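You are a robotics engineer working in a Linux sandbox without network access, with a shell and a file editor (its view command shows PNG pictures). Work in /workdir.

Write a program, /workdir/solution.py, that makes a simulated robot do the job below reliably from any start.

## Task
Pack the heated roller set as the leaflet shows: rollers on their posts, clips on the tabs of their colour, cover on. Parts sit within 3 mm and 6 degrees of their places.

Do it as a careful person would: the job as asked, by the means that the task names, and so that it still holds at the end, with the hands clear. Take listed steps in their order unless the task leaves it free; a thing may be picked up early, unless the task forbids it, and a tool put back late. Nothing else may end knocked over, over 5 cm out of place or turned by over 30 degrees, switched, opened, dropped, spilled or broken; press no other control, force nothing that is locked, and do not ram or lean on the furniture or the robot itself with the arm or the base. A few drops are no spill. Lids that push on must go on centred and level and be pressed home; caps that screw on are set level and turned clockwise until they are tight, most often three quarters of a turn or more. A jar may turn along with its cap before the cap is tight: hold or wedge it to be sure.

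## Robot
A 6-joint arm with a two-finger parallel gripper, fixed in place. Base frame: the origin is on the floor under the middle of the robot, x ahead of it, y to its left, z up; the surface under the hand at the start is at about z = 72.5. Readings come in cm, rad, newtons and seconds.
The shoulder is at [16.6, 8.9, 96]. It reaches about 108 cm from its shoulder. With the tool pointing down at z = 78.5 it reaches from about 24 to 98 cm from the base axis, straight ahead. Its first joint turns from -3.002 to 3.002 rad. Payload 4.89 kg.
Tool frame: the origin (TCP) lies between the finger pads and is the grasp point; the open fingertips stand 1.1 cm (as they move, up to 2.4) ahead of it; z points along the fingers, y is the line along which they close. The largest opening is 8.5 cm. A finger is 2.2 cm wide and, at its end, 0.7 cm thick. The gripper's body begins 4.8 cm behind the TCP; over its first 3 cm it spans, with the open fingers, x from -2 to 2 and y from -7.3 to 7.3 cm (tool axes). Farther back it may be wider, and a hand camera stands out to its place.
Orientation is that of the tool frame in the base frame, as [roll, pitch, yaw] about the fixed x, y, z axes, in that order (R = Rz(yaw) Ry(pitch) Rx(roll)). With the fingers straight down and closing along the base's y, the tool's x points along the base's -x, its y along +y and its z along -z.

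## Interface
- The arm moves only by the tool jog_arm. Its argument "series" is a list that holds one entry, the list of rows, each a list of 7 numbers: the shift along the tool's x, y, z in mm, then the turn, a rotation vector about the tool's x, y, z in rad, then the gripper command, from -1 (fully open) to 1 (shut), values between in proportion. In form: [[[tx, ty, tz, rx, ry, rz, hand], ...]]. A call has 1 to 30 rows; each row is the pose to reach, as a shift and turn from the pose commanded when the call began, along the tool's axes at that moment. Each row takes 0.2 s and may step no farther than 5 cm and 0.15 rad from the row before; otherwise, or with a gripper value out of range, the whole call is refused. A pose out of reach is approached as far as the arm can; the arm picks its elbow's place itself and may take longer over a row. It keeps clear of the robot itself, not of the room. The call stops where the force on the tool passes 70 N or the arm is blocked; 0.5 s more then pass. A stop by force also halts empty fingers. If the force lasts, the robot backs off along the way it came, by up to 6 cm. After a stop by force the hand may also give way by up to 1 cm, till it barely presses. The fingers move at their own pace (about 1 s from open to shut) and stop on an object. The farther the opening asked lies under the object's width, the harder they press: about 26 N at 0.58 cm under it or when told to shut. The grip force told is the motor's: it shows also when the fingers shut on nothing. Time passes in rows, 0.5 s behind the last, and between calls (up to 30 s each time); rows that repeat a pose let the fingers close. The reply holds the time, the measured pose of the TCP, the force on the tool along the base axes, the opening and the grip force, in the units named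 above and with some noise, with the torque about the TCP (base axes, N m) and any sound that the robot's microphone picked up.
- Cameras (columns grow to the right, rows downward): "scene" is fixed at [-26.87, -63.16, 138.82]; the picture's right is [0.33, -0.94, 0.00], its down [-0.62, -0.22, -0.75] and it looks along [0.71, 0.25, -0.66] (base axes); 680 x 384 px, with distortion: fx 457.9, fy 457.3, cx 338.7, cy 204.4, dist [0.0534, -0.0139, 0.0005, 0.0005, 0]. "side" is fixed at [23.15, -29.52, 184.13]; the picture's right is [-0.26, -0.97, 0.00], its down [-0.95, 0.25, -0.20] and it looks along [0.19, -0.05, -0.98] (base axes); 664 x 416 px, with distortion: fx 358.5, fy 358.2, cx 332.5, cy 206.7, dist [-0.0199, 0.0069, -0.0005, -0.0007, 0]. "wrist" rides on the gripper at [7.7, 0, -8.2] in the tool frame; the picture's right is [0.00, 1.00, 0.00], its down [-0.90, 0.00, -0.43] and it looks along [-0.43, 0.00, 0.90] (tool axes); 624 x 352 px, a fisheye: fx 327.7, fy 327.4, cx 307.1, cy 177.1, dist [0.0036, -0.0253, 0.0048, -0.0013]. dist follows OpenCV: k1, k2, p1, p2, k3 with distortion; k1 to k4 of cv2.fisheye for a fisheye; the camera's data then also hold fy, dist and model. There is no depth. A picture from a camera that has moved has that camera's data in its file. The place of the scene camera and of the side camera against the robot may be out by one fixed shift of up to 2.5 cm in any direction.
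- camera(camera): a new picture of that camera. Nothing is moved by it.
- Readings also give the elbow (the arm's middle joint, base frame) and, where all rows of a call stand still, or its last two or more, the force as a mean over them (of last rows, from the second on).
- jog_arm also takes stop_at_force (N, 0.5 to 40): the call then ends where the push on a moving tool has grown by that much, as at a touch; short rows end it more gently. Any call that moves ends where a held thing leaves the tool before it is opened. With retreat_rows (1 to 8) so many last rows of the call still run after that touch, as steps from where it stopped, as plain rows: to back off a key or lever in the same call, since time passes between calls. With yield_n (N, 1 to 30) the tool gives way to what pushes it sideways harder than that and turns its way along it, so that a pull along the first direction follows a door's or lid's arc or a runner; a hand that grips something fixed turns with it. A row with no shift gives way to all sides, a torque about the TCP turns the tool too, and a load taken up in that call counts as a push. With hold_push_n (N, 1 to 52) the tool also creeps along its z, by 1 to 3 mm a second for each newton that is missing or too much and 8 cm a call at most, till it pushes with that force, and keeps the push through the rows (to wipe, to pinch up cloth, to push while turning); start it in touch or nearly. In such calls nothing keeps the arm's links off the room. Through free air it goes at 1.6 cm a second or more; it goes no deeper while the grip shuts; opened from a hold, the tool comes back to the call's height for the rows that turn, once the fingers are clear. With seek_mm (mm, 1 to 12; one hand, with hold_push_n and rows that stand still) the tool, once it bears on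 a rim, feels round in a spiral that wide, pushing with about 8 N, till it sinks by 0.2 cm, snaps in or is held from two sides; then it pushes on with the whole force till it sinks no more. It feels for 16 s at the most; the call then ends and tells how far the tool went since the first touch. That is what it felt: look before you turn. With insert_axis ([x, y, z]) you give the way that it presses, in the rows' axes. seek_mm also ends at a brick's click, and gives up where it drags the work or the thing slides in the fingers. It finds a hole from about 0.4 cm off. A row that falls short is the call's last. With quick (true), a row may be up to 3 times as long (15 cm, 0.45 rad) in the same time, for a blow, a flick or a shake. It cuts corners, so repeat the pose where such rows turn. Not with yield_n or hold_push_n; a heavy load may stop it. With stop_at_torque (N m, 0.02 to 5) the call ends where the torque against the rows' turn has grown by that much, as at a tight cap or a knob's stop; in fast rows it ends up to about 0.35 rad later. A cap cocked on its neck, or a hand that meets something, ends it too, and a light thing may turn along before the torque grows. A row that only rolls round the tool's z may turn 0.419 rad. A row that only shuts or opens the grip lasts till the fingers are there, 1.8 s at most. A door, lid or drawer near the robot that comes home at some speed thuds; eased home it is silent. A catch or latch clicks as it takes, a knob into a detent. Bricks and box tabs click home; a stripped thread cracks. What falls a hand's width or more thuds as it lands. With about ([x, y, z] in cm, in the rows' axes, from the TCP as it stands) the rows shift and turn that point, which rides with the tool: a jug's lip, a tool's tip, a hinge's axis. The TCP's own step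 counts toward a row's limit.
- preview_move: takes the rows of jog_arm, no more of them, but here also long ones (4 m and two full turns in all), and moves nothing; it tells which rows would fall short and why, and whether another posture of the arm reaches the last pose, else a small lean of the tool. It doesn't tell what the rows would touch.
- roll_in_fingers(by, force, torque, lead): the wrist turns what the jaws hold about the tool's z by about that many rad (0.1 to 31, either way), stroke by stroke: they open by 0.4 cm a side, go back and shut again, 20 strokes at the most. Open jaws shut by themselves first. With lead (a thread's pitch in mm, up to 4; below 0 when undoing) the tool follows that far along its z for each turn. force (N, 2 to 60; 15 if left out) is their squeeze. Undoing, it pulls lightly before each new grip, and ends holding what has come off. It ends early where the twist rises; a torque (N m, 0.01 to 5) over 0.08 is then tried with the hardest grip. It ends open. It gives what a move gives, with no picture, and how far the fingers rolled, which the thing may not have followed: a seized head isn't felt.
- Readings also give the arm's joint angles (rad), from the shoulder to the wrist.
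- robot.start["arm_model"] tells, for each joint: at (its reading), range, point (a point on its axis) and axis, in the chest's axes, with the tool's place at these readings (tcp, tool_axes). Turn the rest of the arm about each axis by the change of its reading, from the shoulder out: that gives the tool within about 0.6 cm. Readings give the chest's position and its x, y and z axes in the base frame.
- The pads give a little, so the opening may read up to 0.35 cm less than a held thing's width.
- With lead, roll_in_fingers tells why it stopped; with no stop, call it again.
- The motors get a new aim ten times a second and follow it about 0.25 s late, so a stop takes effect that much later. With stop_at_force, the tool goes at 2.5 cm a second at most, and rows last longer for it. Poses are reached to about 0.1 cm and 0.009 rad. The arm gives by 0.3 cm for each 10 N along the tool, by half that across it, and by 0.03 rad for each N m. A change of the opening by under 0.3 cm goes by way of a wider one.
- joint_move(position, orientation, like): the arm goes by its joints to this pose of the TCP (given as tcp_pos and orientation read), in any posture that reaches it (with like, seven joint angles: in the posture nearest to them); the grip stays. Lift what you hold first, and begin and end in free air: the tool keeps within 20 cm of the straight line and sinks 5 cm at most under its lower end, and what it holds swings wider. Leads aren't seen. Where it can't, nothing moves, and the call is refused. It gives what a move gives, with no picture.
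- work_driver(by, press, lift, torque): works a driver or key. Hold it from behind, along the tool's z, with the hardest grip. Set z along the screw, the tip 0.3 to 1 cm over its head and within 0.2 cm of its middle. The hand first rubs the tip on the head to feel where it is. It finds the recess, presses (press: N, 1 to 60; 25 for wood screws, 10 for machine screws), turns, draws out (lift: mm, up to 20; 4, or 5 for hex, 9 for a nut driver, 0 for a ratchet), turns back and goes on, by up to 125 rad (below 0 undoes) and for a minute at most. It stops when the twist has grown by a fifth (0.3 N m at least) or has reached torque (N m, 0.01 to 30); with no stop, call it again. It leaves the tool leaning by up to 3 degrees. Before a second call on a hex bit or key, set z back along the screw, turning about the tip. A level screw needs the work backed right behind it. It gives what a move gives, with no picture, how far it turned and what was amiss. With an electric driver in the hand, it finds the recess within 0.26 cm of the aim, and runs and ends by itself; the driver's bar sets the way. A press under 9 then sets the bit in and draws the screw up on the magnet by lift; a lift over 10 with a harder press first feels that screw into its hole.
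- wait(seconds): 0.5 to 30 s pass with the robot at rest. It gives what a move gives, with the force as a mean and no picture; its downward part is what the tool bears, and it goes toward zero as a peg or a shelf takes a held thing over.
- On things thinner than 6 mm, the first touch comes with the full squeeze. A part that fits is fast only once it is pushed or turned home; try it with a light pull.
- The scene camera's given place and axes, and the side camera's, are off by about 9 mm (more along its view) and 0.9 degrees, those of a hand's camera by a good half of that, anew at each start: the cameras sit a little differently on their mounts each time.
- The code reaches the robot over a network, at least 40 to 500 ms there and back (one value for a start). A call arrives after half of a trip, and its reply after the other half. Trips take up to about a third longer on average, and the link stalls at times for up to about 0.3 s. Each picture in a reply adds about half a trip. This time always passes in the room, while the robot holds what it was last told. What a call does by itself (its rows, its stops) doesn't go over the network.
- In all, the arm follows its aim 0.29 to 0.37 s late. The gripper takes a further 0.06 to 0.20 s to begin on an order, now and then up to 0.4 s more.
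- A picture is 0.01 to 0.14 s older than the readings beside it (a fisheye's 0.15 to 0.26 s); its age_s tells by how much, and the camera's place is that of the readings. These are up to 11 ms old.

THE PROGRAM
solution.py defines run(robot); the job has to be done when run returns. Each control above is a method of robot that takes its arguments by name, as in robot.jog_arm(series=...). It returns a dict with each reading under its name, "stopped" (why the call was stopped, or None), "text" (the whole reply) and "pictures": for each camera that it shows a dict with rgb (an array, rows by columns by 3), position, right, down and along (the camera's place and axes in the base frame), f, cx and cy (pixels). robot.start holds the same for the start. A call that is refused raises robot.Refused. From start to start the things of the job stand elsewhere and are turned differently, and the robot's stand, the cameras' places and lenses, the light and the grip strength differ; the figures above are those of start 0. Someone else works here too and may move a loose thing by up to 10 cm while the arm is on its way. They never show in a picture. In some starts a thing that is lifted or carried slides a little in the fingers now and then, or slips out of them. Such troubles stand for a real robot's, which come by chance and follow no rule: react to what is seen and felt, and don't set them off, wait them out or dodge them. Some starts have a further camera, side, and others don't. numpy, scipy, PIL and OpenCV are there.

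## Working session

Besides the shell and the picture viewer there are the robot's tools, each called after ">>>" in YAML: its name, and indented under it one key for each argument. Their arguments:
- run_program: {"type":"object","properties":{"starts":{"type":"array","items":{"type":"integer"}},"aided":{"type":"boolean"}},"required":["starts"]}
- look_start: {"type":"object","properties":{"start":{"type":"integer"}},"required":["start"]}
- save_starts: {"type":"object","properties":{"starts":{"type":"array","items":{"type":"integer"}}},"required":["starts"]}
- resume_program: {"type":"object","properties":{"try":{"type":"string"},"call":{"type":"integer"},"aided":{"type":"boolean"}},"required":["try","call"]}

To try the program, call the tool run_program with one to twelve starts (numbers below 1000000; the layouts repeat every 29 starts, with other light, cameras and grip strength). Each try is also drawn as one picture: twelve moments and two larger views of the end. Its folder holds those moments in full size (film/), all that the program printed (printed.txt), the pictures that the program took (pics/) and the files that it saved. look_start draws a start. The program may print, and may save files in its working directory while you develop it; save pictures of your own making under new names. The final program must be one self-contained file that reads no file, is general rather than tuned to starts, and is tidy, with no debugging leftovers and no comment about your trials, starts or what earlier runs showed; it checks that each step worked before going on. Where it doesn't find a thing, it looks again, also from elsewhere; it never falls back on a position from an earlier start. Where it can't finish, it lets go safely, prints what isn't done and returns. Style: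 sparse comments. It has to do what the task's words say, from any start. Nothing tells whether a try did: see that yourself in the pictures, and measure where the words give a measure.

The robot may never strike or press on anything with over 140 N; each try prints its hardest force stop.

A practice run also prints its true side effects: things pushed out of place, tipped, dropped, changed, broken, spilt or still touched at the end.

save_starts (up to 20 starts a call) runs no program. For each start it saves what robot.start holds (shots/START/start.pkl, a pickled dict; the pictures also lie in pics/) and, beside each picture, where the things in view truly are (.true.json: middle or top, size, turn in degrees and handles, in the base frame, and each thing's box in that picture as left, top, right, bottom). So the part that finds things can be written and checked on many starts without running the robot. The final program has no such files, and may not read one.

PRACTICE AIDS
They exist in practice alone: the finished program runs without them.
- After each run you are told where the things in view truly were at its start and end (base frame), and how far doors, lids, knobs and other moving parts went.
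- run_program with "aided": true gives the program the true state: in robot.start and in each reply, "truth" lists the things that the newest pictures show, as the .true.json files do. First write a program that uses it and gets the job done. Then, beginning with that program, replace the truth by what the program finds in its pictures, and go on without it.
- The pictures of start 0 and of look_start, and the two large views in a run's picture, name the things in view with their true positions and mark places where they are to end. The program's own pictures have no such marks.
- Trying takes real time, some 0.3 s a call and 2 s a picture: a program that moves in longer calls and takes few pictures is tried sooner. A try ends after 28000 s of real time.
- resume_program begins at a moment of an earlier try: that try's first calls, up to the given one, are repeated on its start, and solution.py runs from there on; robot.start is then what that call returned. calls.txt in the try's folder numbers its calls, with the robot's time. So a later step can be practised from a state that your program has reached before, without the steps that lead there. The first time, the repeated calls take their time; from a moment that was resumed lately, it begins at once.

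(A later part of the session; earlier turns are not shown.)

```bash
cd /workdir; cat src/c_base.py src/d_things.py
```

```text
# ---------------------------------------------------------------- the base, the table, the leaflet

def deck_edges(base, view, span):
    """Points of the dark deck's outline against the white body, with the side each belongs to."""
    eye = apply(inverse(base), view.p)
    found, normals, offsets, shown = [], [], [], 0
    for axis, side in itertools.product((0, 1), (1, -1)):
        half, length = DECK_HALF[axis], DECK_HALF[1 - axis] - 1.2
        slant = (half - side * eye[axis]) / (eye[2] - DECK)
        top = DECK_ROUND * (np.hypot(1, slant) - 1 - slant) + slant * (DECK - LEDGE)
        normal, along = side * np.eye(3)[axis], np.eye(3)[1 - axis]
        offset = half + max(top, 0)
        points = apply(base, normal * offset + np.outer(np.arange(-length, length, 0.4), along) + UP * LEDGE)
        across = np.tile(base[:3, :3] @ normal, (len(points), 1))
        shift, contrast, seen = view.edges(points, across, span)
        points = points + across * shift[:, None]
        good = seen & (contrast > 0.3) & (view.sample(view.dark, points - 0.45 * across) > 0.7)
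        shown += seen.sum()
        found.append(points[good])
        normals += [normal] * good.sum()
        offsets += [offset] * good.sum()
    return np.vstack(found), np.reshape(normals, (-1, 3)), np.array(offsets), shown


def fit_base(base, views, spans=(0.9, 0.5, 0.35)):
    """The base's pose refined on the deck's outline, the share of it that agrees, and if that spans a corner."""
    start, x = base, np.zeros(3)
    for span in spans:
        points, normals, offsets, shown = zip(*(deck_edges(base, view, span) for view in views))
        points, normals, offsets = np.vstack(points), np.vstack(normals), np.concatenate(offsets)

        def moved(x):
            return start @ pose((x[0], x[1], 0), yawed(x[2] / 10))

        def misses(x):
            return np.r_[(apply(inverse(moved(x)), points) * normals).sum(axis=1) - offsets, 0.05 * x]

        x, left = minimise(misses, x, span / 6)
        base = moved(x)
    agree = abs(left[:-3]) < 0.12
    return base, agree.sum() / max(sum(shown), 1), min(abs(normals[agree, :2]).sum(axis=0)) >= 8


def find_base(views, near, table):
    plan = Plan(near, table + 3.4, 48, 0.4)
    dark, pale = plan.merge(views, "dark", "pale")

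    def band(inner, outer):
        def region(x, y):
            out = np.maximum(abs(x) - DECK_HALF[0], abs(y) - DECK_HALF[1])
            return (out > inner) & (out < outer)
        return region

    def score(yaw):
        return plan.mean(dark - pale, band(-1.4, -0.1), 17, yaw) + plan.mean(pale - dark, band(0.1, 1.4), 17, yaw)

    value, point, yaw = plan.best(score, np.arange(0, 180, 4) * DEG)
    if value < 0.6:
        return None
    base, share, crossed = fit_base(pose((*point[:2], table), yawed(yaw)), views)
    if share < 0.3 or not crossed:
        return None

    def tabs_match(T):
        return sum(view.sample(view.colour[c], apply(T, box([TAB_X], TAB_Y[c], (5.0, 5.5, 6.0)))).sum()
                   for view in views for c in COLOURS)

    return max(base, base @ pose(R=yawed(np.pi)), key=tabs_match)


def find_table(views, base):
    """The table top's outline, as a convex polygon."""
    plan = Plan(base[:3, 3], base[2, 3], 100, 1.0)
    bare = cv2.morphologyEx(plan.merge(views, "table")[0].round().astype(np.uint8), cv2.MORPH_OPEN, np.ones((2, 2)))
    around = np.linalg.norm(plan.points - base[:3, 3], axis=2) < 15
    _, labels = cv2.connectedComponents(bare | around, connectivity=4)
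    cells = plan.points[(labels == labels[around][0]) & (bare > 0)]
    return cv2.boxPoints(cv2.minAreaRect(cells[:, :2].astype(np.float32)))


def inside(outline, p):
    """How far inside the outline a point lies."""
    return cv2.pointPolygonTest(outline, (float(p[0]), float(p[1])), True)


def find_leaflet(views, base, outline):
    """The leaflet's frame: origin at the middle of its foot line, y toward its back."""
    plan = Plan(base[:3, 3], base[2, 3], 60, 0.6)
    bare, white = plan.merge(views, "table", "white")
    corners = np.round((outline - plan.points[0, 0, :2]) / plan.cell).astype(np.int32)
    local = abs(apply(inverse(base), plan.points)[..., :2])
    white = white * cv2.fillConvexPoly(np.zeros_like(white), corners, 1) * (local > BODY_HALF + 1.5).any(axis=2)

    def sheet(x, y):
        return (abs(x) < LEAFLET_HALF) & (y > 0) & (y < 3.5)

    def around(x, y):
        return (abs(x) < LEAFLET_HALF + 2.5) & (y > -2.5) & (y < 3.5) & ~sheet(x, y)

    def score(yaw):
        return plan.mean(white - bare, sheet, 25, yaw) + plan.mean(bare - white, around, 25, yaw)

    _, _, yaw = plan.best(score, np.arange(0, 360, 5) * DEG)
    value, point, yaw = plan.best(score, yaw + np.arange(-4, 5) * DEG)
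    return pose(point, yawed(yaw)) if value > 0.8 else None


# ---------------------------------------------------------------- shapes

class Solid:
    """An upright box in its own frame, its corners rounded in plan; a slope cuts off its front."""

    def __init__(self, T, half, low, high, rounding=0.0, slope=None):
        self.T, self.half, self.rounding, self.slope = T, np.array(half, float), rounding, slope
        self.low, self.high, self.back = low, high, inverse(T)
        self.centre = apply(T, UP * (low + high) / 2)
        self.radius = np.linalg.norm([*half, (high - low) / 2])
        self.top = self.centre[2] + abs(T[2, :3]) @ [*half, (high - low) / 2]

    def gap(self, points):
        q = apply(self.back, points)
        plan = abs(q[..., :2]) - self.half + self.rounding
        side = np.linalg.norm(np.maximum(plan, 0), axis=-1) + np.minimum(plan.max(axis=-1), 0) - self.rounding
        end = np.maximum(q[..., 2] - self.high, self.low - q[..., 2])
        gap = np.hypot(np.maximum(side, 0), np.maximum(end, 0)) + np.minimum(np.maximum(side, end), 0)
        if self.slope:
            gap = np.maximum(gap, q[..., 2] * np.cos(self.slope) - (q[..., 1] + self.half[1]) * np.sin(self.slope))
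        return gap

    def corners(self):
        x, y = self.half
        if self.rounding >= x:
            return apply(self.T, cylinder(x, self.low, self.high))
        corners = box((-x, x), (-y, y), (self.low, self.high))
        if self.slope:
            corners[:, 1] = np.maximum(corners[:, 1], corners[:, 2] / np.tan(self.slope) - y)
        return apply(self.T, corners)


def clip_pieces():
    w, h, r, slot, ceiling = 0.87, CLIP_HEIGHT, 0.6, 0.54, 2.72
    arch = [(side * (w - r + r * np.cos(a)), h - r + r * np.sin(a)) for side in (1, -1) for a in np.linspace(0, np.pi / 2, 4)]
    legs = [[(side * y, z) for y in (slot, w) for z in (0, h - r)] for side in (1, -1)]
    return [np.array([(x, y, z) for y, z in profile for x in (-w, w)])
            for profile in [arch + [(w, ceiling), (-w, ceiling)]] + legs]


def knob_piece():
    r = 0.32
    corner = KNOB_HALF - (r, r + 0.045, r) + r * unit(box((0, 1), (0, 1), (0, 1))[1:])
    return np.vstack([corner * sides for sides in box((1, -1), (1, -1), (1, -1))]) + UP * KNOB_LEVEL


PIECES = {"clip": clip_pieces(), "cover": [knob_piece()]}


class Thing:
    """A roller, a clip or the cover. Its frame has the origin under its foot; a clip's slot runs along x."""

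    def __init__(self, kind, colour):
        self.kind, self.colour = kind, colour
        self.T, self.seat, self.lost, self.range, self.failures = None, None, True, np.inf, 0
        self.step = colour if kind == "roller" else kind
        self.radius = {"roller": ROLLER_RADIUS[colour], "clip": CLIP_HALF, "cover": KNOB_HALF[1]}[kind]
        self.level = {"roller": ROLLER_LENGTH / 2, "clip": CLIP_HEIGHT / 2, "cover": KNOB_LEVEL}[kind]

    def __str__(self):
        return "the cover" if self.kind == "cover" else f"a {self.colour} {self.kind}"

    @property
    def middle(self):
        return apply(self.T, UP * self.level)

    @property
    def upright(self):
        return self.T[2, 2] > np.cos(12 * DEG)

    def solids(self, T=None):
        T = self.T if T is None else T
        if self.kind == "cover":
            return [Solid(T, COVER_HALF, 0, COVER_HEIGHT),
                    Solid(T, KNOB_HALF[:2], COVER_HEIGHT, KNOB_LEVEL + KNOB_HALF[2])]
        return [Solid(T, [self.radius] * 2, 0, 2 * self.level, self.radius * (self.kind == "roller"))]

    def find_top(self, view):
        """Moves a standing roller under its top disc, if the picture shows that."""
        top = apply(self.T, UP * ROLLER_LENGTH)
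        centre = measure_disc(view, self.colour, top, 0.9)
        if centre is not None:
            self.T = shifted(self.T, centre - top)
        return centre is not None

    def orient(self, views, habit):
        """Turns a fallen roller end for end if its disc shows at the other end; habit decides if neither shows."""
        axis = self.T[:3, 2]
        vote = 0.05 * np.sign(axis @ habit)
        for view, side in itertools.product(views, (1, -1)):
            spots = apply(self.T, 0.3 * ring(6) + UP * self.level * (1 + side))
            facing = side * unit(view.p - spots[0]) @ axis
            if facing > 0.3 and view.sees(spots).all():
                vote += side * facing * (view.sample(view.colour[self.colour], spots).mean() - 0.45)
        log("orient", round(vote, 2))
        if vote < 0:
            self.T = self.T @ pose(UP * ROLLER_LENGTH, turn([np.pi, 0, 0]))

    def outline(self, patch, T):
        """Signed distance, over a patch, to the edge of the thing's coloured part."""
        if self.kind != "roller":
            return np.min([patch.distance(apply(T, piece)) for piece in PIECES[self.kind]], axis=0)
        body = patch.distance(apply(T, cylinder(self.radius - 0.06, RIM + 0.16, ROLLER_LENGTH - RIM)))
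        eye = apply(inverse(T), patch.eye)[2]
        near = ROLLER_LENGTH - RIM if eye > self.level else 0
        body = np.maximum(body, -patch.distance(apply(T, cylinder(self.radius, near, near + RIM))))
        if eye < ROLLER_LENGTH + 0.5:
            return body
        return np.minimum(body, patch.distance(apply(T, ring(20) * DISC_RADIUS[self.colour] + UP * ROLLER_LENGTH)))


class Patch:
    """A small undistorted cut-out of one colour, to compare outlines with."""
    SIDE = 56

    def __init__(self, view, colour, centre, radius, hiding=(), alike=()):
        self.eye, self.radius = view.p, radius
        forward = unit(centre - view.p)
        right = unit(np.cross(view.R[:, 1], forward))
        self.R = np.c_[right, np.cross(forward, right), forward]
        self.focal = self.SIDE / 2 * np.linalg.norm(centre - view.p) / radius
        steps = np.arange(self.SIDE) - (self.SIDE - 1) / 2
        self.grid = np.dstack(np.meshgrid(steps, steps)).reshape(-1, 2)
        points = view.p + np.c_[self.grid / self.focal, np.ones(len(self.grid))] @ self.R.T
        self.seen = view.sample(view.colour[colour], points)
        self.usable = view.sample(view.open * (1 - view.paint(hiding, 2)), points) > 0.99
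        self.doubtful = view.sample(view.paint(alike, 2), points) > 0.01
        self.blur = max(0.5 * self.focal / view.focal[0], 0.5)

    def distance(self, corners):
        q = (corners - self.eye) @ self.R
        q = q[:, :2] / q[:, 2:] * self.focal
        hull = q[cv2.convexHull(q.astype(np.float32), returnPoints=False).ravel()]
        normals = unit((np.roll(hull, -1, axis=0) - hull)[:, ::-1] * [1, -1])
        return (normals @ self.grid.T - (hull * normals).sum(axis=1)[:, None]).max(axis=0)

    def drawn(self, thing, T, soften=1.0):
        return 1 / (1 + np.exp(np.clip(thing.outline(self, T) / (soften * self.blur), -30, 30)))

    def misses(self, drawn):
        """Colour that is not drawn counts only where nothing else can be its source."""
        return self.usable * np.where(self.doubtful, np.maximum(drawn - self.seen, 0), drawn - self.seen)


def match(thing, patches, T):
    """How well the thing at T explains its colour in the patches, from 0 to 1."""
    near = np.concatenate([patch.usable & (thing.outline(patch, T) < 0.4 * patch.SIDE / patch.radius) for patch in patches])
    drawn = [patch.drawn(thing, T) for patch in patches]
    misses = np.concatenate([patch.misses(d) for patch, d in zip(patches, drawn)])[near]
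    drawn = np.concatenate(drawn)[near]
    seen = drawn - misses
    return 1 - misses @ misses / (drawn @ drawn + seen @ seen + 1e-6) if drawn.sum() > 20 else 0.0


def fit_outline(thing, patches, start, freedoms, axes=np.eye(3), stiffness=0.3):
    """Moves the thing from start till its outline fits. Freedoms 0-2 shift along the axes, 3-5 turn about them."""
    middle = apply(start, UP * thing.level)

    def placed(x):
        change = np.zeros(6)
        change[list(freedoms)] = x
        R = turn(axes @ change[3:] / 2)
        return pose(middle + axes @ change[:3] - R @ middle, R) @ start

    x = np.zeros(len(freedoms))
    for soften in (3.0, 1.0):
        x, _ = minimise(lambda x: np.concatenate([p.misses(p.drawn(thing, placed(x), soften)) for p in patches]
                                                 + [np.multiply(stiffness, x)]), x, nudge=0.01)
    return match(thing, patches, placed(x)), placed(x)


def measure_disc(view, colour, centre, span=0.6):
    """The centre of the coloured disc on top of a standing roller, on the level of centre, or None."""
    across, radius = ring(32), DISC_RADIUS[colour]
    for reach in (span, 0.4):
        shift, contrast, seen = view.edges(centre + across * radius, across, reach * DISC_RADIUS[colour])
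        if seen.sum() < 28:
            return None
        terms = np.c_[across[:, :2], np.ones(32)][seen]
        x, left = minimise(lambda x: terms @ x - shift[seen], np.zeros(3), 0.05)
        centre, radius = centre + (x[0], x[1], 0), radius + x[2]
    round_enough = np.percentile(abs(left), 85) < 0.07 and abs(radius / DISC_RADIUS[colour] - 1) < 0.16
    tinted = view.sample(view.colour[colour], centre + across * radius * 0.35).mean() > 0.4
    ringed = np.percentile(contrast[seen], 15) > 0.08
    return centre if round_enough and tinted and ringed else None


def find_discs(view, colour, z):
    height = view.p[2] - z
    plan = Plan(view.p, z, 1.2 * height, max(height / 220, 0.1))
    tinted, light = plan.warp(view, view.colour[colour], view.light)
    disc, rim = DISC_RADIUS[colour], ROLLER_RADIUS[colour]
    contrast = (plan.mean(light, lambda x, y: abs(np.hypot(x, y) - (disc + rim) / 2) < (rim - disc) / 3, rim)
                - plan.mean(light, lambda x, y: np.hypot(x, y) < 0.8 * disc, rim))
    score = contrast * ramp(plan.mean(tinted, lambda x, y: np.hypot(x, y) < 0.6 * disc, rim), 0.2, 0.5)
    peaks = (score > 0.12) & (score == cv2.dilate(score, np.ones((11, 11))))
    found = []
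    for point in plan.points[peaks]:
        centre = measure_disc(view, colour, point)
        if centre is not None and all(np.linalg.norm(centre - other) > 1 for other in found):
            found.append(centre)
    return found
```

```bash
cd /workdir; cat src/e_bench.py src/f_arm.py
```

```text
# ---------------------------------------------------------------- what is where

def calibrate(views, mount, table):
    """The camera's true mount and the table's height, from roller tops seen in several views."""
    for view in views:
        view.remount(mount)
    sightings = [(i, k, view.project(centre)) for i, view in enumerate(views) for k, colour in enumerate(COLOURS)
                 for centre in find_discs(view, colour, table + ROLLER_LENGTH)]
    if len(sightings) < 12:
        return mount, table, False
    shot, colour, pixels = map(np.array, zip(*sightings))
    tools = np.array([view.tool for view in views])[shot]
    directions = np.array([views[i].rays(pixel) @ views[i].R for i, pixel in zip(shot, pixels)])

    def mounted(x):
        return mount @ pose(x[:3], turn(x[3:6] / 40))

    def spots(x):
        cameras = tools @ mounted(x)
        rays = np.einsum("nij,nj->ni", cameras[:, :3, :3], directions)
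        reach = (table + x[6] + ROLLER_LENGTH - cameras[:, 2, 3]) / rays[:, 2]
        return cameras[:, :2, 3] + rays[:, :2] * reach[:, None], 0.01 + 0.0006 * reach / abs(rays[:, 2])

    x = np.zeros(7)
    for limit in (3.5, 2.5, 1.5, 0.8, 0.4):
        at, noise = spots(x)
        distance = cdist(at, at) + 99 * (colour[:, None] != colour)
        nearest = np.array([distance[:, shot == i].min(axis=1) for i in shot]).T
        mutual = (distance == nearest) & (distance == nearest.T) & (shot[:, None] < shot)
        a, b = np.nonzero(mutual & (distance < limit))
        spread = np.hypot(noise[a], noise[b])[:, None]

        def misses(x):
            at = spots(x)[0]
            return np.r_[((at[a] - at[b]) / spread).ravel(), x]

        x, left = minimise(misses, x, 4 * limit, rounds=12)
    return mounted(x), table + x[6], len(a) >= 20 and np.median(abs(left)) < 1


def resting_poses(thing, tumbled):
    """Ways that a thing can rest on a level: its axes, the height of its middle, and a bonus for the usual one."""
    ways = [(np.eye(3), thing.level, 1 if thing.kind == "roller" else 4, 180, 0.03)]
    if tumbled and thing.kind != "cover":
        ways.append((turn([0, np.pi / 2, 0]), thing.radius, 8, 360, 0.0))
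        ways.append((turn([np.pi, 0, 0]), thing.level, ways[0][2], 180, -0.03))
        if thing.kind == "clip":
            ways.append((turn([np.pi / 2, 0, 0]), thing.radius, 8, 360, 0.0))
    return [(yawed(k * span / count * DEG) @ R, height, bonus) for R, height, count, span, bonus in ways
            for k in range(count)]


class Seat:
    def __init__(self, kind, colour, x, y):
        self.kind, self.colour = kind, colour
        self.local = pose((x, y, LEDGE if kind == "cover" else DECK), yawed(np.pi / 2 * (kind == "clip")))
        self.depth = {"clip": TAB_TOP - DECK, "roller": POST_TOP - DECK, "cover": DECK - LEDGE}[kind]

    def peg(self, base):
        T = base @ self.local
        if self.kind == "clip":
            return Solid(T, (0.7, 0.4), 0, self.depth)
        return Solid(T, [POST_RADIUS[self.colour]] * 2, 0, self.depth, POST_RADIUS[self.colour])


class Bench:
    """The table and everything on it, kept up to date from each picture."""

    def __init__(self, base, outline, leaflet):
        self.base, self.outline, self.table = base, outline, base[2, 3]
        self.leaflet = Solid(leaflet @ pose((0, LEAFLET_DEPTH / 2, 0)), (LEAFLET_HALF + 0.3, LEAFLET_DEPTH / 2 + 0.2),
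                             0, LEAFLET_HEIGHT, slope=LEAFLET_SLOPE)
        self.seats = ([Seat("clip", c, TAB_X, y) for c in COLOURS for y in TAB_Y[c]]
                      + [Seat("roller", c, x, POST_Y[c]) for c in COLOURS for x in POST_X[::-1]]
                      + [Seat("cover", "pink", 0, 0)])
        self.things = [Thing(seat.kind, seat.colour) for seat in self.seats]
        self.held = None
        sides = sorted(zip(outline, np.roll(outline, 1, axis=0)), key=lambda ends: np.linalg.norm(sum(ends)))
        self.walls = []
        for middle in ((a + b) / 2 for a, b in sides[1:]):
            out = unit(middle - outline.mean(axis=0))
            self.walls.append(Solid(pose((*(middle + 51 * out), 0), yawed(bearing(out))), (50, 150), 0, 250))

    def standing(self):
        return [thing for thing in self.things if thing.T is not None and thing is not self.held]

    def missing(self):
        return [thing for thing in self.things if thing.lost and thing is not self.held]

    def fallen(self, thing):
        """Whether a thing does anything but stand level on the table."""
        return thing.T[2, 2] < np.cos(1 * DEG) or abs(thing.T[2, 3] - self.table) > 0.3

    def body(self):
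        return [Solid(self.base, BODY_HALF, 0, LEDGE), Solid(self.base, DECK_HALF, LEDGE, DECK)]

    def free_seats(self, thing):
        taken = [other.seat for other in self.things if other is not thing]
        return [s for s in self.seats if (s.kind, s.colour) == (thing.kind, thing.colour) and s not in taken]

    def solids(self, without=()):
        taken = [thing.seat for thing in self.things]
        pegs = [seat.peg(self.base) for seat in self.seats[:-1] if seat not in taken]
        loose = [solid for thing in self.standing() if thing not in without for solid in thing.solids()]
        return self.body() + [self.leaflet] + self.walls + pegs + loose

    def move_base(self, base):
        for thing in self.standing():
            if thing.seat:
                thing.T = base @ inverse(self.base) @ thing.T
        self.base = base

    def tabs(self, colour):
        return [seat.peg(self.base) for seat in self.seats if seat.kind == "clip" and seat.colour == colour]

    def coloured(self, colour, without=None):
        """Known solids that show this colour."""
        return self.tabs(colour) + [thing.solids()[-1] for thing in self.standing()
                                    if thing.colour == colour and thing is not without and not thing.lost]

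    def patch(self, view, thing, middle, radius=None):
        """A patch round middle, without what may hide the thing there or be mistaken for it."""
        size = {"clip": 2.2, "roller": 3.6, "cover": 3.3}[thing.kind]
        line = sight(middle, view.p)[1:]
        others = [other.solids()[-1] for other in self.standing() if other is not thing and not other.lost]
        fixed = [seat.peg(self.base) for seat in self.seats[:-1]] + [self.leaflet] + self.body()
        hiding = [solid for solid in others + fixed if middle[2] < solid.top
                  and solid.gap(line).min() < min(size, solid.gap(middle))]
        return Patch(view, thing.colour, middle, radius or size + 0.8, [solid.corners() for solid in hiding],
                     [solid.corners() for solid in self.coloured(thing.colour, thing) if solid.gap(middle) > 0])

    def supports(self, view, pixel, thing, height):
        """The points that the pixel may show, that far over the table, the deck or the cover."""
        cover, lowest = self.things[-1], view.on_level(pixel, self.table + height)
        raised = self.body()[1:] + (cover.solids()[:1] if cover in self.standing() else [])
        if thing.kind == "cover":
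            return [lowest]
        points = [(view.on_level(pixel, solid.top + height), solid) for solid in raised]
        points = [point for point, solid in points if solid.gap(point - UP * (height + 0.1)) < 0]
        return points if points and raised[0].gap(lowest * (1, 1, 0) + raised[0].top * UP) < 0.1 else [lowest] + points

    def identify(self, thing, views, pixel, tumbled):
        """Resting poses that explain what the first view shows at the pixel, the best first, with their scores."""
        fits, ways = [], resting_poses(thing, tumbled)
        for height in {way[1] for way in ways}:
            for middle in self.supports(views[0], pixel, thing, height):
                patches = [self.patch(view, thing, middle, 4.6) for view in views]
                for R, _, bonus in (way for way in ways if way[1] == height):
                    score, T = fit_outline(thing, patches, pose(middle - R[:, 2] * thing.level, R), (0, 1, 5))
                    fits.append((score + bonus, T))
        return sorted(fits, key=lambda fit: -fit[0])

    def wanted(self, colour, kind=None):
        return [thing for thing in self.missing() if thing.colour == colour and kind in (None, thing.kind)]

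    def found(self, colour, kind, T, view):
        thing = min(self.wanted(colour, kind), key=lambda t: 999 if t.T is None else apart(t.T, T))
        thing.T, thing.lost, thing.seat = T, False, None
        thing.range = np.linalg.norm(thing.middle - view.p)
        log("found", thing, T[:3, 3], T[:3, 2])

    def vacant(self, point):
        """Whether an unknown thing can have its middle there."""
        taken = [self.leaflet] + self.body() + [thing.solids()[-1] for thing in self.standing() if not thing.lost]
        return inside(self.outline, point) > -1 and all(solid.gap(point) > 0.3 for solid in taken)

    def discover_rollers(self, view, colour):
        for centre in find_discs(view, colour, self.table + ROLLER_LENGTH) if self.wanted(colour, "roller") else []:
            known = any(solid.gap(sight(centre, view.p)).min() < 0 for solid in self.coloured(colour))
            if self.wanted(colour, "roller") and self.vacant(centre - 3 * UP) and not known:
                self.found(colour, "roller", pose(centre - UP * ROLLER_LENGTH), view)

    def discover_blobs(self, view, colour, tumbled):
        tried = np.zeros_like(view.open)
        while self.wanted(colour):
            grow = 2 + int(120 / (view.p[2] - self.table))
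            known = view.paint([solid.corners() for solid in self.coloured(colour) + [self.leaflet]], grow)
            unexplained = (view.colour[colour] > 0.6) & (known + tried == 0) & (view.open > 0)
            count, labels, stats, centres = cv2.connectedComponentsWithStats(unexplained.astype(np.uint8))
            points = view.on_level(centres, self.table + 1.7)
            ranges = np.linalg.norm(points - view.p, axis=1)
            areas = stats[:, cv2.CC_STAT_AREA] * (ranges / view.focal[0]) ** 2
            blobs = [k for k in range(1, count) if areas[k] > 1.2 and ranges[k] < 1.6 * (view.p[2] - self.table)
                     and inside(self.outline, points[k]) > -6 and view.sees(points[k] + 2 * ring(8)).all()]
            if not blobs:
                return
            k = max(blobs, key=lambda k: areas[k])
            tried[labels == k] = 1
            trials = [Thing(kind, colour) for kind in ("clip", "roller", "cover") if self.wanted(colour, kind)]
            score, T, trial = max(((*self.identify(trial, [view], centres[k], tumbled)[0], trial) for trial in trials),
                                  key=lambda fit: fit[0])
            trial.T = T
            log("blob", trial, round(score, 2), T[:3, 3], T[:3, 2])
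            if trial.kind == "roller" and trial.upright and not trial.find_top(view):
                continue
            if score > (0.75 if tumbled else 0.86) and self.vacant(trial.middle):
                self.found(colour, trial.kind, trial.T, view)

    def showing(self, thing, view):
        """How much of a thing the picture could show, and how much of that has its colour."""
        patch = self.patch(view, thing, thing.middle)
        whole = patch.drawn(thing, thing.T)
        drawn = whole * patch.usable
        cover = self.things[-1]
        veiled = (thing is not cover and cover in self.standing()
                  and cover.solids()[0].gap(sight(thing.middle, view.p)[3:]).min() < 1.0)
        share = drawn.sum() / whole.sum() * view.sees(thing.middle)[0] * (not veiled)
        return patch, share, drawn @ patch.seen / (drawn @ drawn + 1e-6)

    def confirm(self, thing, view):
        """Checks a thing against a picture that shows it, and follows it if it has shifted."""
        distance, before = np.linalg.norm(thing.middle - view.p), thing.T
        steepness = unit(view.p - thing.middle)[2]
        if steepness < 0.6 or not view.sees(thing.middle + 1.5 * ring(8)).any():
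            return
        refit, has_disc = distance < 0.75 * thing.range, thing.kind == "roller" and thing.upright
        if has_disc and thing.find_top(view):
            if refit or apart(thing.T, before) > 0.3:
                thing.range = distance
            else:
                thing.T = before
            return
        patch, share, there = self.showing(thing, view)
        if share < 0.6:
            return
        if has_disc and steepness > 0.87 and view.sees(apply(thing.T, 1.8 * ring(8) + UP * ROLLER_LENGTH)).all():
            thing.lost = True
        elif refit or there < 0.7:
            score, T = fit_outline(thing, [patch], thing.T, (0, 1, 5))
            if score > 0.82:
                thing.T, thing.range = T, distance
            thing.lost = score <= 0.82 and there < 0.5
        if thing.lost: log("lost", thing, thing.T[:3, 3], round(there, 2))

    def refresh(self, *views, tumbled=True):
        for view in views:
            for thing in self.standing():
                if not thing.lost and not thing.seat:
                    self.confirm(thing, view)
            for colour in COLOURS:
                self.discover_rollers(view, colour)
        for view, colour in itertools.product(views, COLOURS):
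            self.discover_blobs(view, colour, tumbled)

    def examine(self, thing, views):
        """Works out afresh, from close pictures, just how a thing rests."""
        if thing.kind == "roller" and thing.upright and thing.find_top(views[0]):
            return
        pixel = views[0].project(thing.middle)

        def refit(start, freedoms, bonus):
            patches = [self.patch(view, thing, apply(start, UP * thing.level), 4.6) for view in views]
            score, T = fit_outline(thing, patches, start, freedoms)
            return score + bonus, T

        fits = self.identify(thing, views, pixel, False) if thing.upright else []
        if len(views) == 1 and self.fallen(thing):
            fits.append(refit(thing.T, (0, 1, 5), 0.03))
        if max([score for score, _ in fits], default=0) < 0.96:
            fits += self.identify(thing, views, pixel, True)
        fits.sort(key=lambda fit: -fit[0])
        if len(views) > 1 and fits[0][0] < 0.98:
            fits += [refit(T, range(6), -0.02) for _, T in fits[:6]]
        score, T = max(fits, key=lambda fit: fit[0])
        habit, thing.T = thing.T[:3, 2], T
        thing.lost, thing.range = score < 0.85, np.linalg.norm(thing.middle - views[0].p)
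        if thing.kind == "roller":
            thing.orient(views, habit)
        log("examine", thing, round(score, 3), thing.T[:3, 3], thing.T[:3, 2])

    def sits(self, thing, seat, view, slack=1.0):
        """Whether the picture shows the thing sitting squarely on that seat; None if it cannot tell."""
        place, kept = self.base @ seat.local, thing.T
        thing.T = place
        patch, share, there = self.showing(thing, view)
        if thing.kind == "roller":
            shown, T = thing.find_top(view), thing.T
            absent = view.sees(apply(place, 1.8 * ring(8) + UP * ROLLER_LENGTH)).all()
        else:
            score, T = fit_outline(thing, [patch], place, (0, 1, 5))
            shown, absent = score > 0.85 and share > 0.5, score < 0.75 and share > 0.6
        thing.T, off = kept, inverse(place) @ T
        log("sits", thing, shown, absent, round(share, 2), off[:2, 3], round(bearing(off[:, 0]) / DEG, 1))
        if not shown:
            return False if absent else None
        return bool(np.linalg.norm(off[:2, 3]) < 0.24 * slack and abs(bearing(off[:, 0])) < 5.5 * DEG * slack)

    def follow_base(self, view):
        """Checks the base against a picture of it. False if it is not there."""
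        base, share, crossed = fit_base(self.base, [view])
        change = inverse(self.base) @ base
        log("base", change[:2, 3], round(bearing(change[:, 0]) / DEG, 2), round(share, 2), crossed)
        if crossed and share > 0.35 and np.linalg.norm(change[:2, 3]) + 12 * abs(bearing(change[:, 0])) > 0.2:
            self.move_base(base)
        return share > 0.2


# ---------------------------------------------------------------- the arm

class Chain:
    """The arm's kinematics, to tell beforehand what it reaches and where its wrist will be."""

    def __init__(self, start):
        model = start["arm_model"]
        real = np.linalg.norm(model["axis"], axis=1) > 0.5
        self.zero, self.limits = np.array(model["at"])[real], np.array(model["range"])[real]
        self.points = np.array(model["point"])[real] + start["chest position"]
        self.axes = unit(np.array(model["axis"])[real])
        self.tool = pose(np.add(model["tcp"], start["chest position"]), np.transpose(model["tool_axes"]))
        self.home = np.array(start["joint angles"])[real]
        self.start = self.forward(self.home)[0]

    def forward(self, joints):
        T, points, axes = np.eye(4), [], []
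        for axis, point, R in zip(self.axes, self.points, turn(self.axes * (joints - self.zero)[:, None])):
            points.append(apply(T, point))
            axes.append(T[:3, :3] @ axis)
            T = T @ pose(point - R @ point, R)
        return T @ self.tool, np.array(points), np.array(axes)

    def azimuth(self, p):
        """The way that the arm points when its tool is at p."""
        reach = p[:2] - self.points[0, :2]
        return bearing(reach) + np.arcsin(min(13.4 / np.linalg.norm(reach), 1))

    def twist(self, T):
        """The tool's heading against the arm's azimuth, which the last joint limits."""
        return wrap(bearing(T[:, 1]) - np.pi / 2 - self.azimuth(T[:3, 3] - 14 * T[:3, 2]))

    def solve(self, T):
        """The places of the joints with the tool at T, or None if out of reach."""
        joints = self.home.copy()
        joints[0] += self.azimuth(T[:3, 3] - 14 * T[:3, 2]) - self.azimuth(self.start[:3, 3])
        joints[5] += self.twist(self.start) - self.twist(T)
        worst = np.inf
        for count in range(25):
            now, points, axes = self.forward(joints)
            miss = np.r_[T[:3, 3] - now[:3, 3], 30 * rotvec(T[:3, :3] @ now[:3, :3].T)]
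            if np.linalg.norm(miss) < 0.05:
                free = (joints > self.limits[:, 0] + 0.08) & (joints < self.limits[:, 1] - 0.08)
                return points if free.all() and joints[2] > 0.28 and abs(np.sin(joints[4])) > 0.3 else None
            if count > 4 and np.linalg.norm(miss) > 0.8 * worst:
                return None
            worst = np.linalg.norm(miss)
            J = np.r_[np.cross(axes, now[:3, 3] - points).T, 30 * axes.T]
            step = np.linalg.solve(J.T @ J + 0.5 * np.eye(6), J.T @ miss)
            joints = joints + step * min(1, 0.4 / abs(step).max())
        return None

    def between(self, A, B, stride):
        """Poses from A (left out) to B, turning the way round that the last joint allows."""
        first, last = (bearing(T[:, 1]) for T in (A, B))
        swing = (self.twist(B) - self.twist(A)
                 + self.azimuth(B[:3, 3] - 14 * B[:3, 2]) - self.azimuth(A[:3, 3] - 14 * A[:3, 2]))
        swing += wrap(last - first - swing)
        tilt = yawed(-first) @ A[:3, :3]
        change = rotvec(tilt.T @ yawed(-last) @ B[:3, :3])
        count = int(max(np.linalg.norm(B[:3, 3] - A[:3, 3]) / stride,
                        (abs(swing) + np.linalg.norm(change)) / 0.13)) + 1
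        return [pose(A[:3, 3] + t * (B[:3, 3] - A[:3, 3]), yawed(first + t * swing) @ tilt @ turn(t * change))
                for t in np.arange(1, count + 1) / count]


class Arm:
    """Moves the tool, keeping track of the commanded pose that jog_arm's rows refer to."""

    def __init__(self, robot):
        self.robot, self.reading = robot, robot.start
        self.chain = Chain(robot.start)
        self.aim, self.opening = self.tool, 8.5

    @property
    def tool(self):
        return pose(self.reading["tcp_pos"], Rotation.from_euler("xyz", self.reading["orientation"]).as_matrix())

    @property
    def width(self):
        return self.reading["gripper_width"]

    def jog(self, poses, **options):
        back = inverse(self.aim)
        hand = 1 - 2 * self.opening / 8.5
        rows = [[float(x) for x in (*(10 * (back @ T)[:3, 3]), *rotvec(back @ T), hand)] for T in poses]
        self.reading = self.robot.jog_arm(series=[rows], **options)
        return not self.reading["stopped"]

    def move(self, *goals, stride=4.0, **options):
        """Goes through the goals; False if it was stopped on the way."""
        path = [self.aim]
        for goal in goals:
            path += self.chain.between(path[-1], goal, stride)
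        path = path[1:]
        while path:
            turned = np.array([np.linalg.norm(rotvec(inverse(self.aim) @ T)) for T in path[:29]])
            count = np.argmax(turned > 2.6) or len(turned)
            part, path = path[:count], path[count:]
            done = self.jog(part if path else part + part[-1:], **options)
            miss = inverse(part[-1]) @ self.tool
            if not done or np.linalg.norm(miss[:3, 3]) > 1.0:
                self.aim = self.tool
                return False
            self.aim = part[-1] @ pose(0.4 * miss[:3, 3], turn(0.3 * rotvec(miss)))
        return True

    def grip(self, opening):
        self.opening = float(np.clip(opening, 0, 8.5))
        self.jog([self.aim])

    def seek(self, push, width):
        """Feels straight down for the hole under a held thing."""
        self.jog([self.aim] * 3, hold_push_n=push, seek_mm=width, insert_axis=[float(x) for x in -self.aim[2, :3]])
        self.aim = self.tool
```

```bash
cd /workdir; cat src/g_plan.py
```

```text
# ---------------------------------------------------------------- planning

def skin(xs, ys, zs, step):
    grid = box(*(np.linspace(a, b, int(abs(b - a) / step) + 2) for a, b in (xs, ys, zs)))
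    return grid[((grid == grid[0]) | (grid == grid[-1])).any(axis=1)]


@functools.lru_cache(maxsize=None)
def hand_shape(opening, closed):
    """Balls that make up the hand, in the tool frame: x, y, z and radius."""
    fingers = finger_boxes(opening, closed)
    parts = [(skin(*b, 0.75), 0.0) for b in fingers[:2] + fingers[4:6]]
    parts += [(skin(*b, 1.2), 0.15) for b in fingers[2:4] + fingers[6:]]
    parts += [(skin((-2, 2), (-4.5, 4.5), (-7.8, -4.8), 1.6), 0.3),
              (np.vstack([ring(14) * 3.9 - UP * z for z in (8.2, 10, 12, 14)]), 0.5),
              (skin((3.5, 10), (-1.8, 1.8), (-12, -6.6), 1.6), 0.5),
              (box([0], [0], (-17, -20, -23, -26)), 5.0)]
    return np.vstack([np.c_[points, np.full(len(points), radius)] for points, radius in parts])


def load_shape(thing, held):
    solid = thing.solids(held)[0]
    x, y = solid.half
    points = apply(held, skin((-x, x), (-y, y), (0, solid.high), 1.2))
    return np.c_[points, np.full(len(points), 0.3)]


def lean_for(up):
    """The lean that the tool has when this direction of its own frame points up."""
    return np.arctan2(-up[0], -up[2])


def plumb_axes(y):
    """Tool axes that close along y and point as nearly down as they can."""
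    down = unit(y * y[2] - UP)
    return np.c_[np.cross(y, down), y, down]


Option = collections.namedtuple("Option", "cost tool opening closed seat", defaults=[None])

# Changes to a grasp that make room: what each costs, the shift in the tool frame, and the opening saved.
TIGHTER = sorted((1.5 * less + 4 * abs(x) + 1.5 * saved, (x, 0, -less), saved)
                 for less in (0, 0.4, 0.8, 1.2) for x in (0, 0.5, -0.5) for saved in (0, 0.7))


class Space:
    """Where the hand can go, with the things as they stand now."""
    AMPLE = 3.0

    def __init__(self, bench, chain, without=()):
        self.bench, self.chain = bench, chain
        self.solids = bench.solids(without)
        self.centres = np.array([solid.centre for solid in self.solids])
        self.radii = np.array([solid.radius for solid in self.solids])

    def room(self, points, radii):
        near = (cdist(self.centres, points) - radii).min(axis=1) - self.radii < self.AMPLE
        gaps = [(self.solids[i].gap(points) - radii).min() for i in np.flatnonzero(near)]
        low = (points[:, 2] - radii - self.bench.table).min()
        return min(self.AMPLE, max(4 * low - 0.3, low / 2 - 0.3), *gaps)

    def hand_room(self, T, shape):
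        return self.room(apply(T, shape[:, :3]), shape[:, 3])

    def reaches(self, T):
        joints = self.chain.solve(T)
        if joints is None:
            return False
        corners = [*joints[2:5], apply(T, -24.2 * UP)]
        links = np.vstack([np.linspace(a, b, 8) for a, b in zip(corners, corners[1:])])
        return self.room(links, 5.0) > 0.5

    def best(self, options, rise, changes=((0, (0, 0, 0), 0),)):
        """The cheapest option with room for the hand, in reach there and that far above."""
        best = None
        for option in sorted(options, key=lambda option: option.cost):
            for extra, shift, saved in changes:
                if best and option.cost + extra >= best.cost:
                    break
                tool, opening = option.tool @ pose(shift), option.opening - saved
                room = self.hand_room(tool, hand_shape(round(opening, 1), round(option.closed, 1)))
                cost = option.cost + extra + 5 * max(1.2 - room, 0) ** 2 + 0.3 * (self.AMPLE - room)
                if room > 0.1 and (best is None or cost < best.cost):
                    if not (self.reaches(shifted(tool, UP * rise)) and self.reaches(tool)):
                        break
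                    best = option._replace(cost=cost, tool=tool, opening=opening)
                elif room < -1.2 and not extra:
                    break
        return best

    def route(self, A, B, shape, floor, loaded):
        """Corners of a way from A to B: up, across with nothing of the shape under the floor, and down."""
        low = max(floor - (apply(pose(R=T[:3, :3]), shape[:, :3])[:, 2] - shape[:, 3]).min() for T in (A, B))
        low = max(low, min(A[2, 3], B[2, 3]))
        middle = self.chain.between(A, B, 1.0)
        middle = middle[len(middle) // 2]
        inward = -unit(middle[:3, 3] * (1, 1, 0))
        ways = sorted(itertools.product((0, 1, 2, 3.5, 5, 7, 10, 14, 19, 25, 32), (0, 8, 16, 26)),
                      key=lambda way: way[0] + way[1] / 4)
        for rise, detour in ways:
            corners = [A, shifted(middle, inward * detour), B] if detour else [A, B]
            if loaded and detour and inside(self.bench.outline, corners[1][:3, 3]) < 6:
                continue
            corners = [shifted(T, UP * max(low + rise - T[2, 3], 0)) for T in corners]
            path = corners[:1] + [T for a, b in zip(corners, corners[1:]) for T in self.chain.between(a, b, 2.0)]
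            if all(self.hand_room(T, shape) > 0.7 for T in path) and all(map(self.reaches, path[3:-1:3] + corners[-1:])):
                return [corners[0], *corners, corners[-1], B]
        return None

    def effort(self, T, now):
        twist = self.chain.twist(T)
        return 0.15 * abs(twist - self.chain.twist(now)) + 0.1 * twist ** 2

    def holds(self, thing):
        """Ways to take a thing: the closing axis, the width, the level along the thing, and the extra cost."""
        x, y, z = thing.T[:3, :3].T
        width, lying = 2 * thing.radius, abs(z[2]) < 0.55
        if thing.kind == "cover":
            return [(y, width, KNOB_LEVEL, 0)]
        ends = [(z, 2 * thing.level, thing.level, 6)] * lying
        if thing.kind == "clip":
            level = 1.7 if lying or z[2] < 0 else 2.1
            return [(axis, width, level, extra) for axis, extra in ((y, 0), (x, 7)) if abs(axis[2]) < 0.55] + ends
        if lying:
            return [(unit(np.cross(UP, z)), width, level, 4.1 - level) for level in (4.1, 3.0, 1.9)] + ends
        sides = [unit(side - z * (side @ z)) for side in ring(36)[:18]]
        return [(side, width, 4.1 if z[2] > 0 else 1.9, 9 * abs(side[2])) for side in sides if abs(side[2]) < 0.55]

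    def grasps(self, thing, now):
        for (axis, width, level, extra), side in itertools.product(self.holds(thing), (1, -1)):
            contact, plumb = apply(thing.T, UP * level), plumb_axes(side * axis)
            for lean in np.arange(-56, 57, 7) * DEG:
                R = plumb @ turn([0, -lean, 0])
                top = thing.T[:3, 2] @ R
                final = np.pi / 2 if abs(top[1]) > 0.7 else lean_for(top)
                cost = extra + 3 * abs(lean) + self.effort(pose(contact, R), now)
                cost += 3 * abs(final) if -50 * DEG < final < 49 * DEG else 12 + 2 * abs(final)
                depth = 0.6 - 1.1 * abs(np.tan(lean)) if thing.kind == "cover" else 1.0
                yield Option(cost, pose(contact + R[:, 2] * (depth - fingertip(width)), R), width + 1.4, width)

    def seatings(self, thing, held, now):
        if abs(lean_for(held[:3, 2])) > 38 * DEG or abs(held[1, 1]) < 0.7:
            return
        width, yaws = 2 * thing.radius, range(0, 360, 10 if thing.kind == "roller" else 180)
        for (rank, seat), yaw in itertools.product(enumerate(self.bench.free_seats(thing)), yaws):
            tool = self.bench.base @ seat.local @ pose(R=yawed(yaw * DEG)) @ inverse(held)
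            yield Option(2 * rank + self.effort(tool, now), tool, width + 0.8, width, seat)

    def stagings(self, thing, held, now, width):
        """Ways to set a thing down on free table: upright, or else lying with its top end within easy reach."""
        x, y, z = held[:3, :3].T
        ups = [(z, thing.level, 0)] + [(up, thing.radius, 15) for up in (x, -x, y, -y) if thing.kind != "cover"]
        size = np.linalg.norm(thing.solids()[0].half) + 1
        spots = Plan(self.bench.base[:3, 3], self.bench.table + 1, 54, 3.0).points.reshape(-1, 3)
        free = np.min([solid.gap(spots) for solid in self.solids], axis=0) - size
        edge = np.array([inside(self.bench.outline, spot) for spot in spots]) - size
        costs = (np.maximum(7 - free, 0) + 0.5 * np.maximum(12 - edge, 0) + 99 * (np.minimum(free, edge - 1) < 0.5)
                 + 0.2 * np.maximum(abs(np.linalg.norm(spots[:, :2], axis=1) - 64) - 10, 0)
                 + 0.04 * np.linalg.norm(spots[:, :2] - now[:2, 3], axis=1))
        hand = hand_shape(round(width + 1.0, 1), round(width, 1))
        for (up, height, extra), heading in itertools.product(ups, np.arange(0, 360, 20) * DEG):
            if abs(up[1]) > 0.7 or abs(lean_for(up)) > 58 * DEG:
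                continue
            R = tool_axes(heading, lean_for(up))
            offset = UP * (height - 1) - R @ apply(held, UP * thing.level)
            lift = max(-0.8 - offset[2] - (hand[:, :3] @ R[2] - hand[:, 3]).min(), 0)
            for k in np.argsort(costs)[:24]:
                tool = pose(spots[k] + offset + UP * lift, R)
                top_end = wrap(bearing(R @ z) - self.chain.azimuth(spots[k]))
                awkward = 6 * abs(abs(top_end) - 110 * DEG) if extra else 0
                if costs[k] < 50 and lift < 1.2:
                    yield Option(costs[k] + extra + awkward + 8 * lift + self.effort(tool, now), tool, width + 1.0, width)
```

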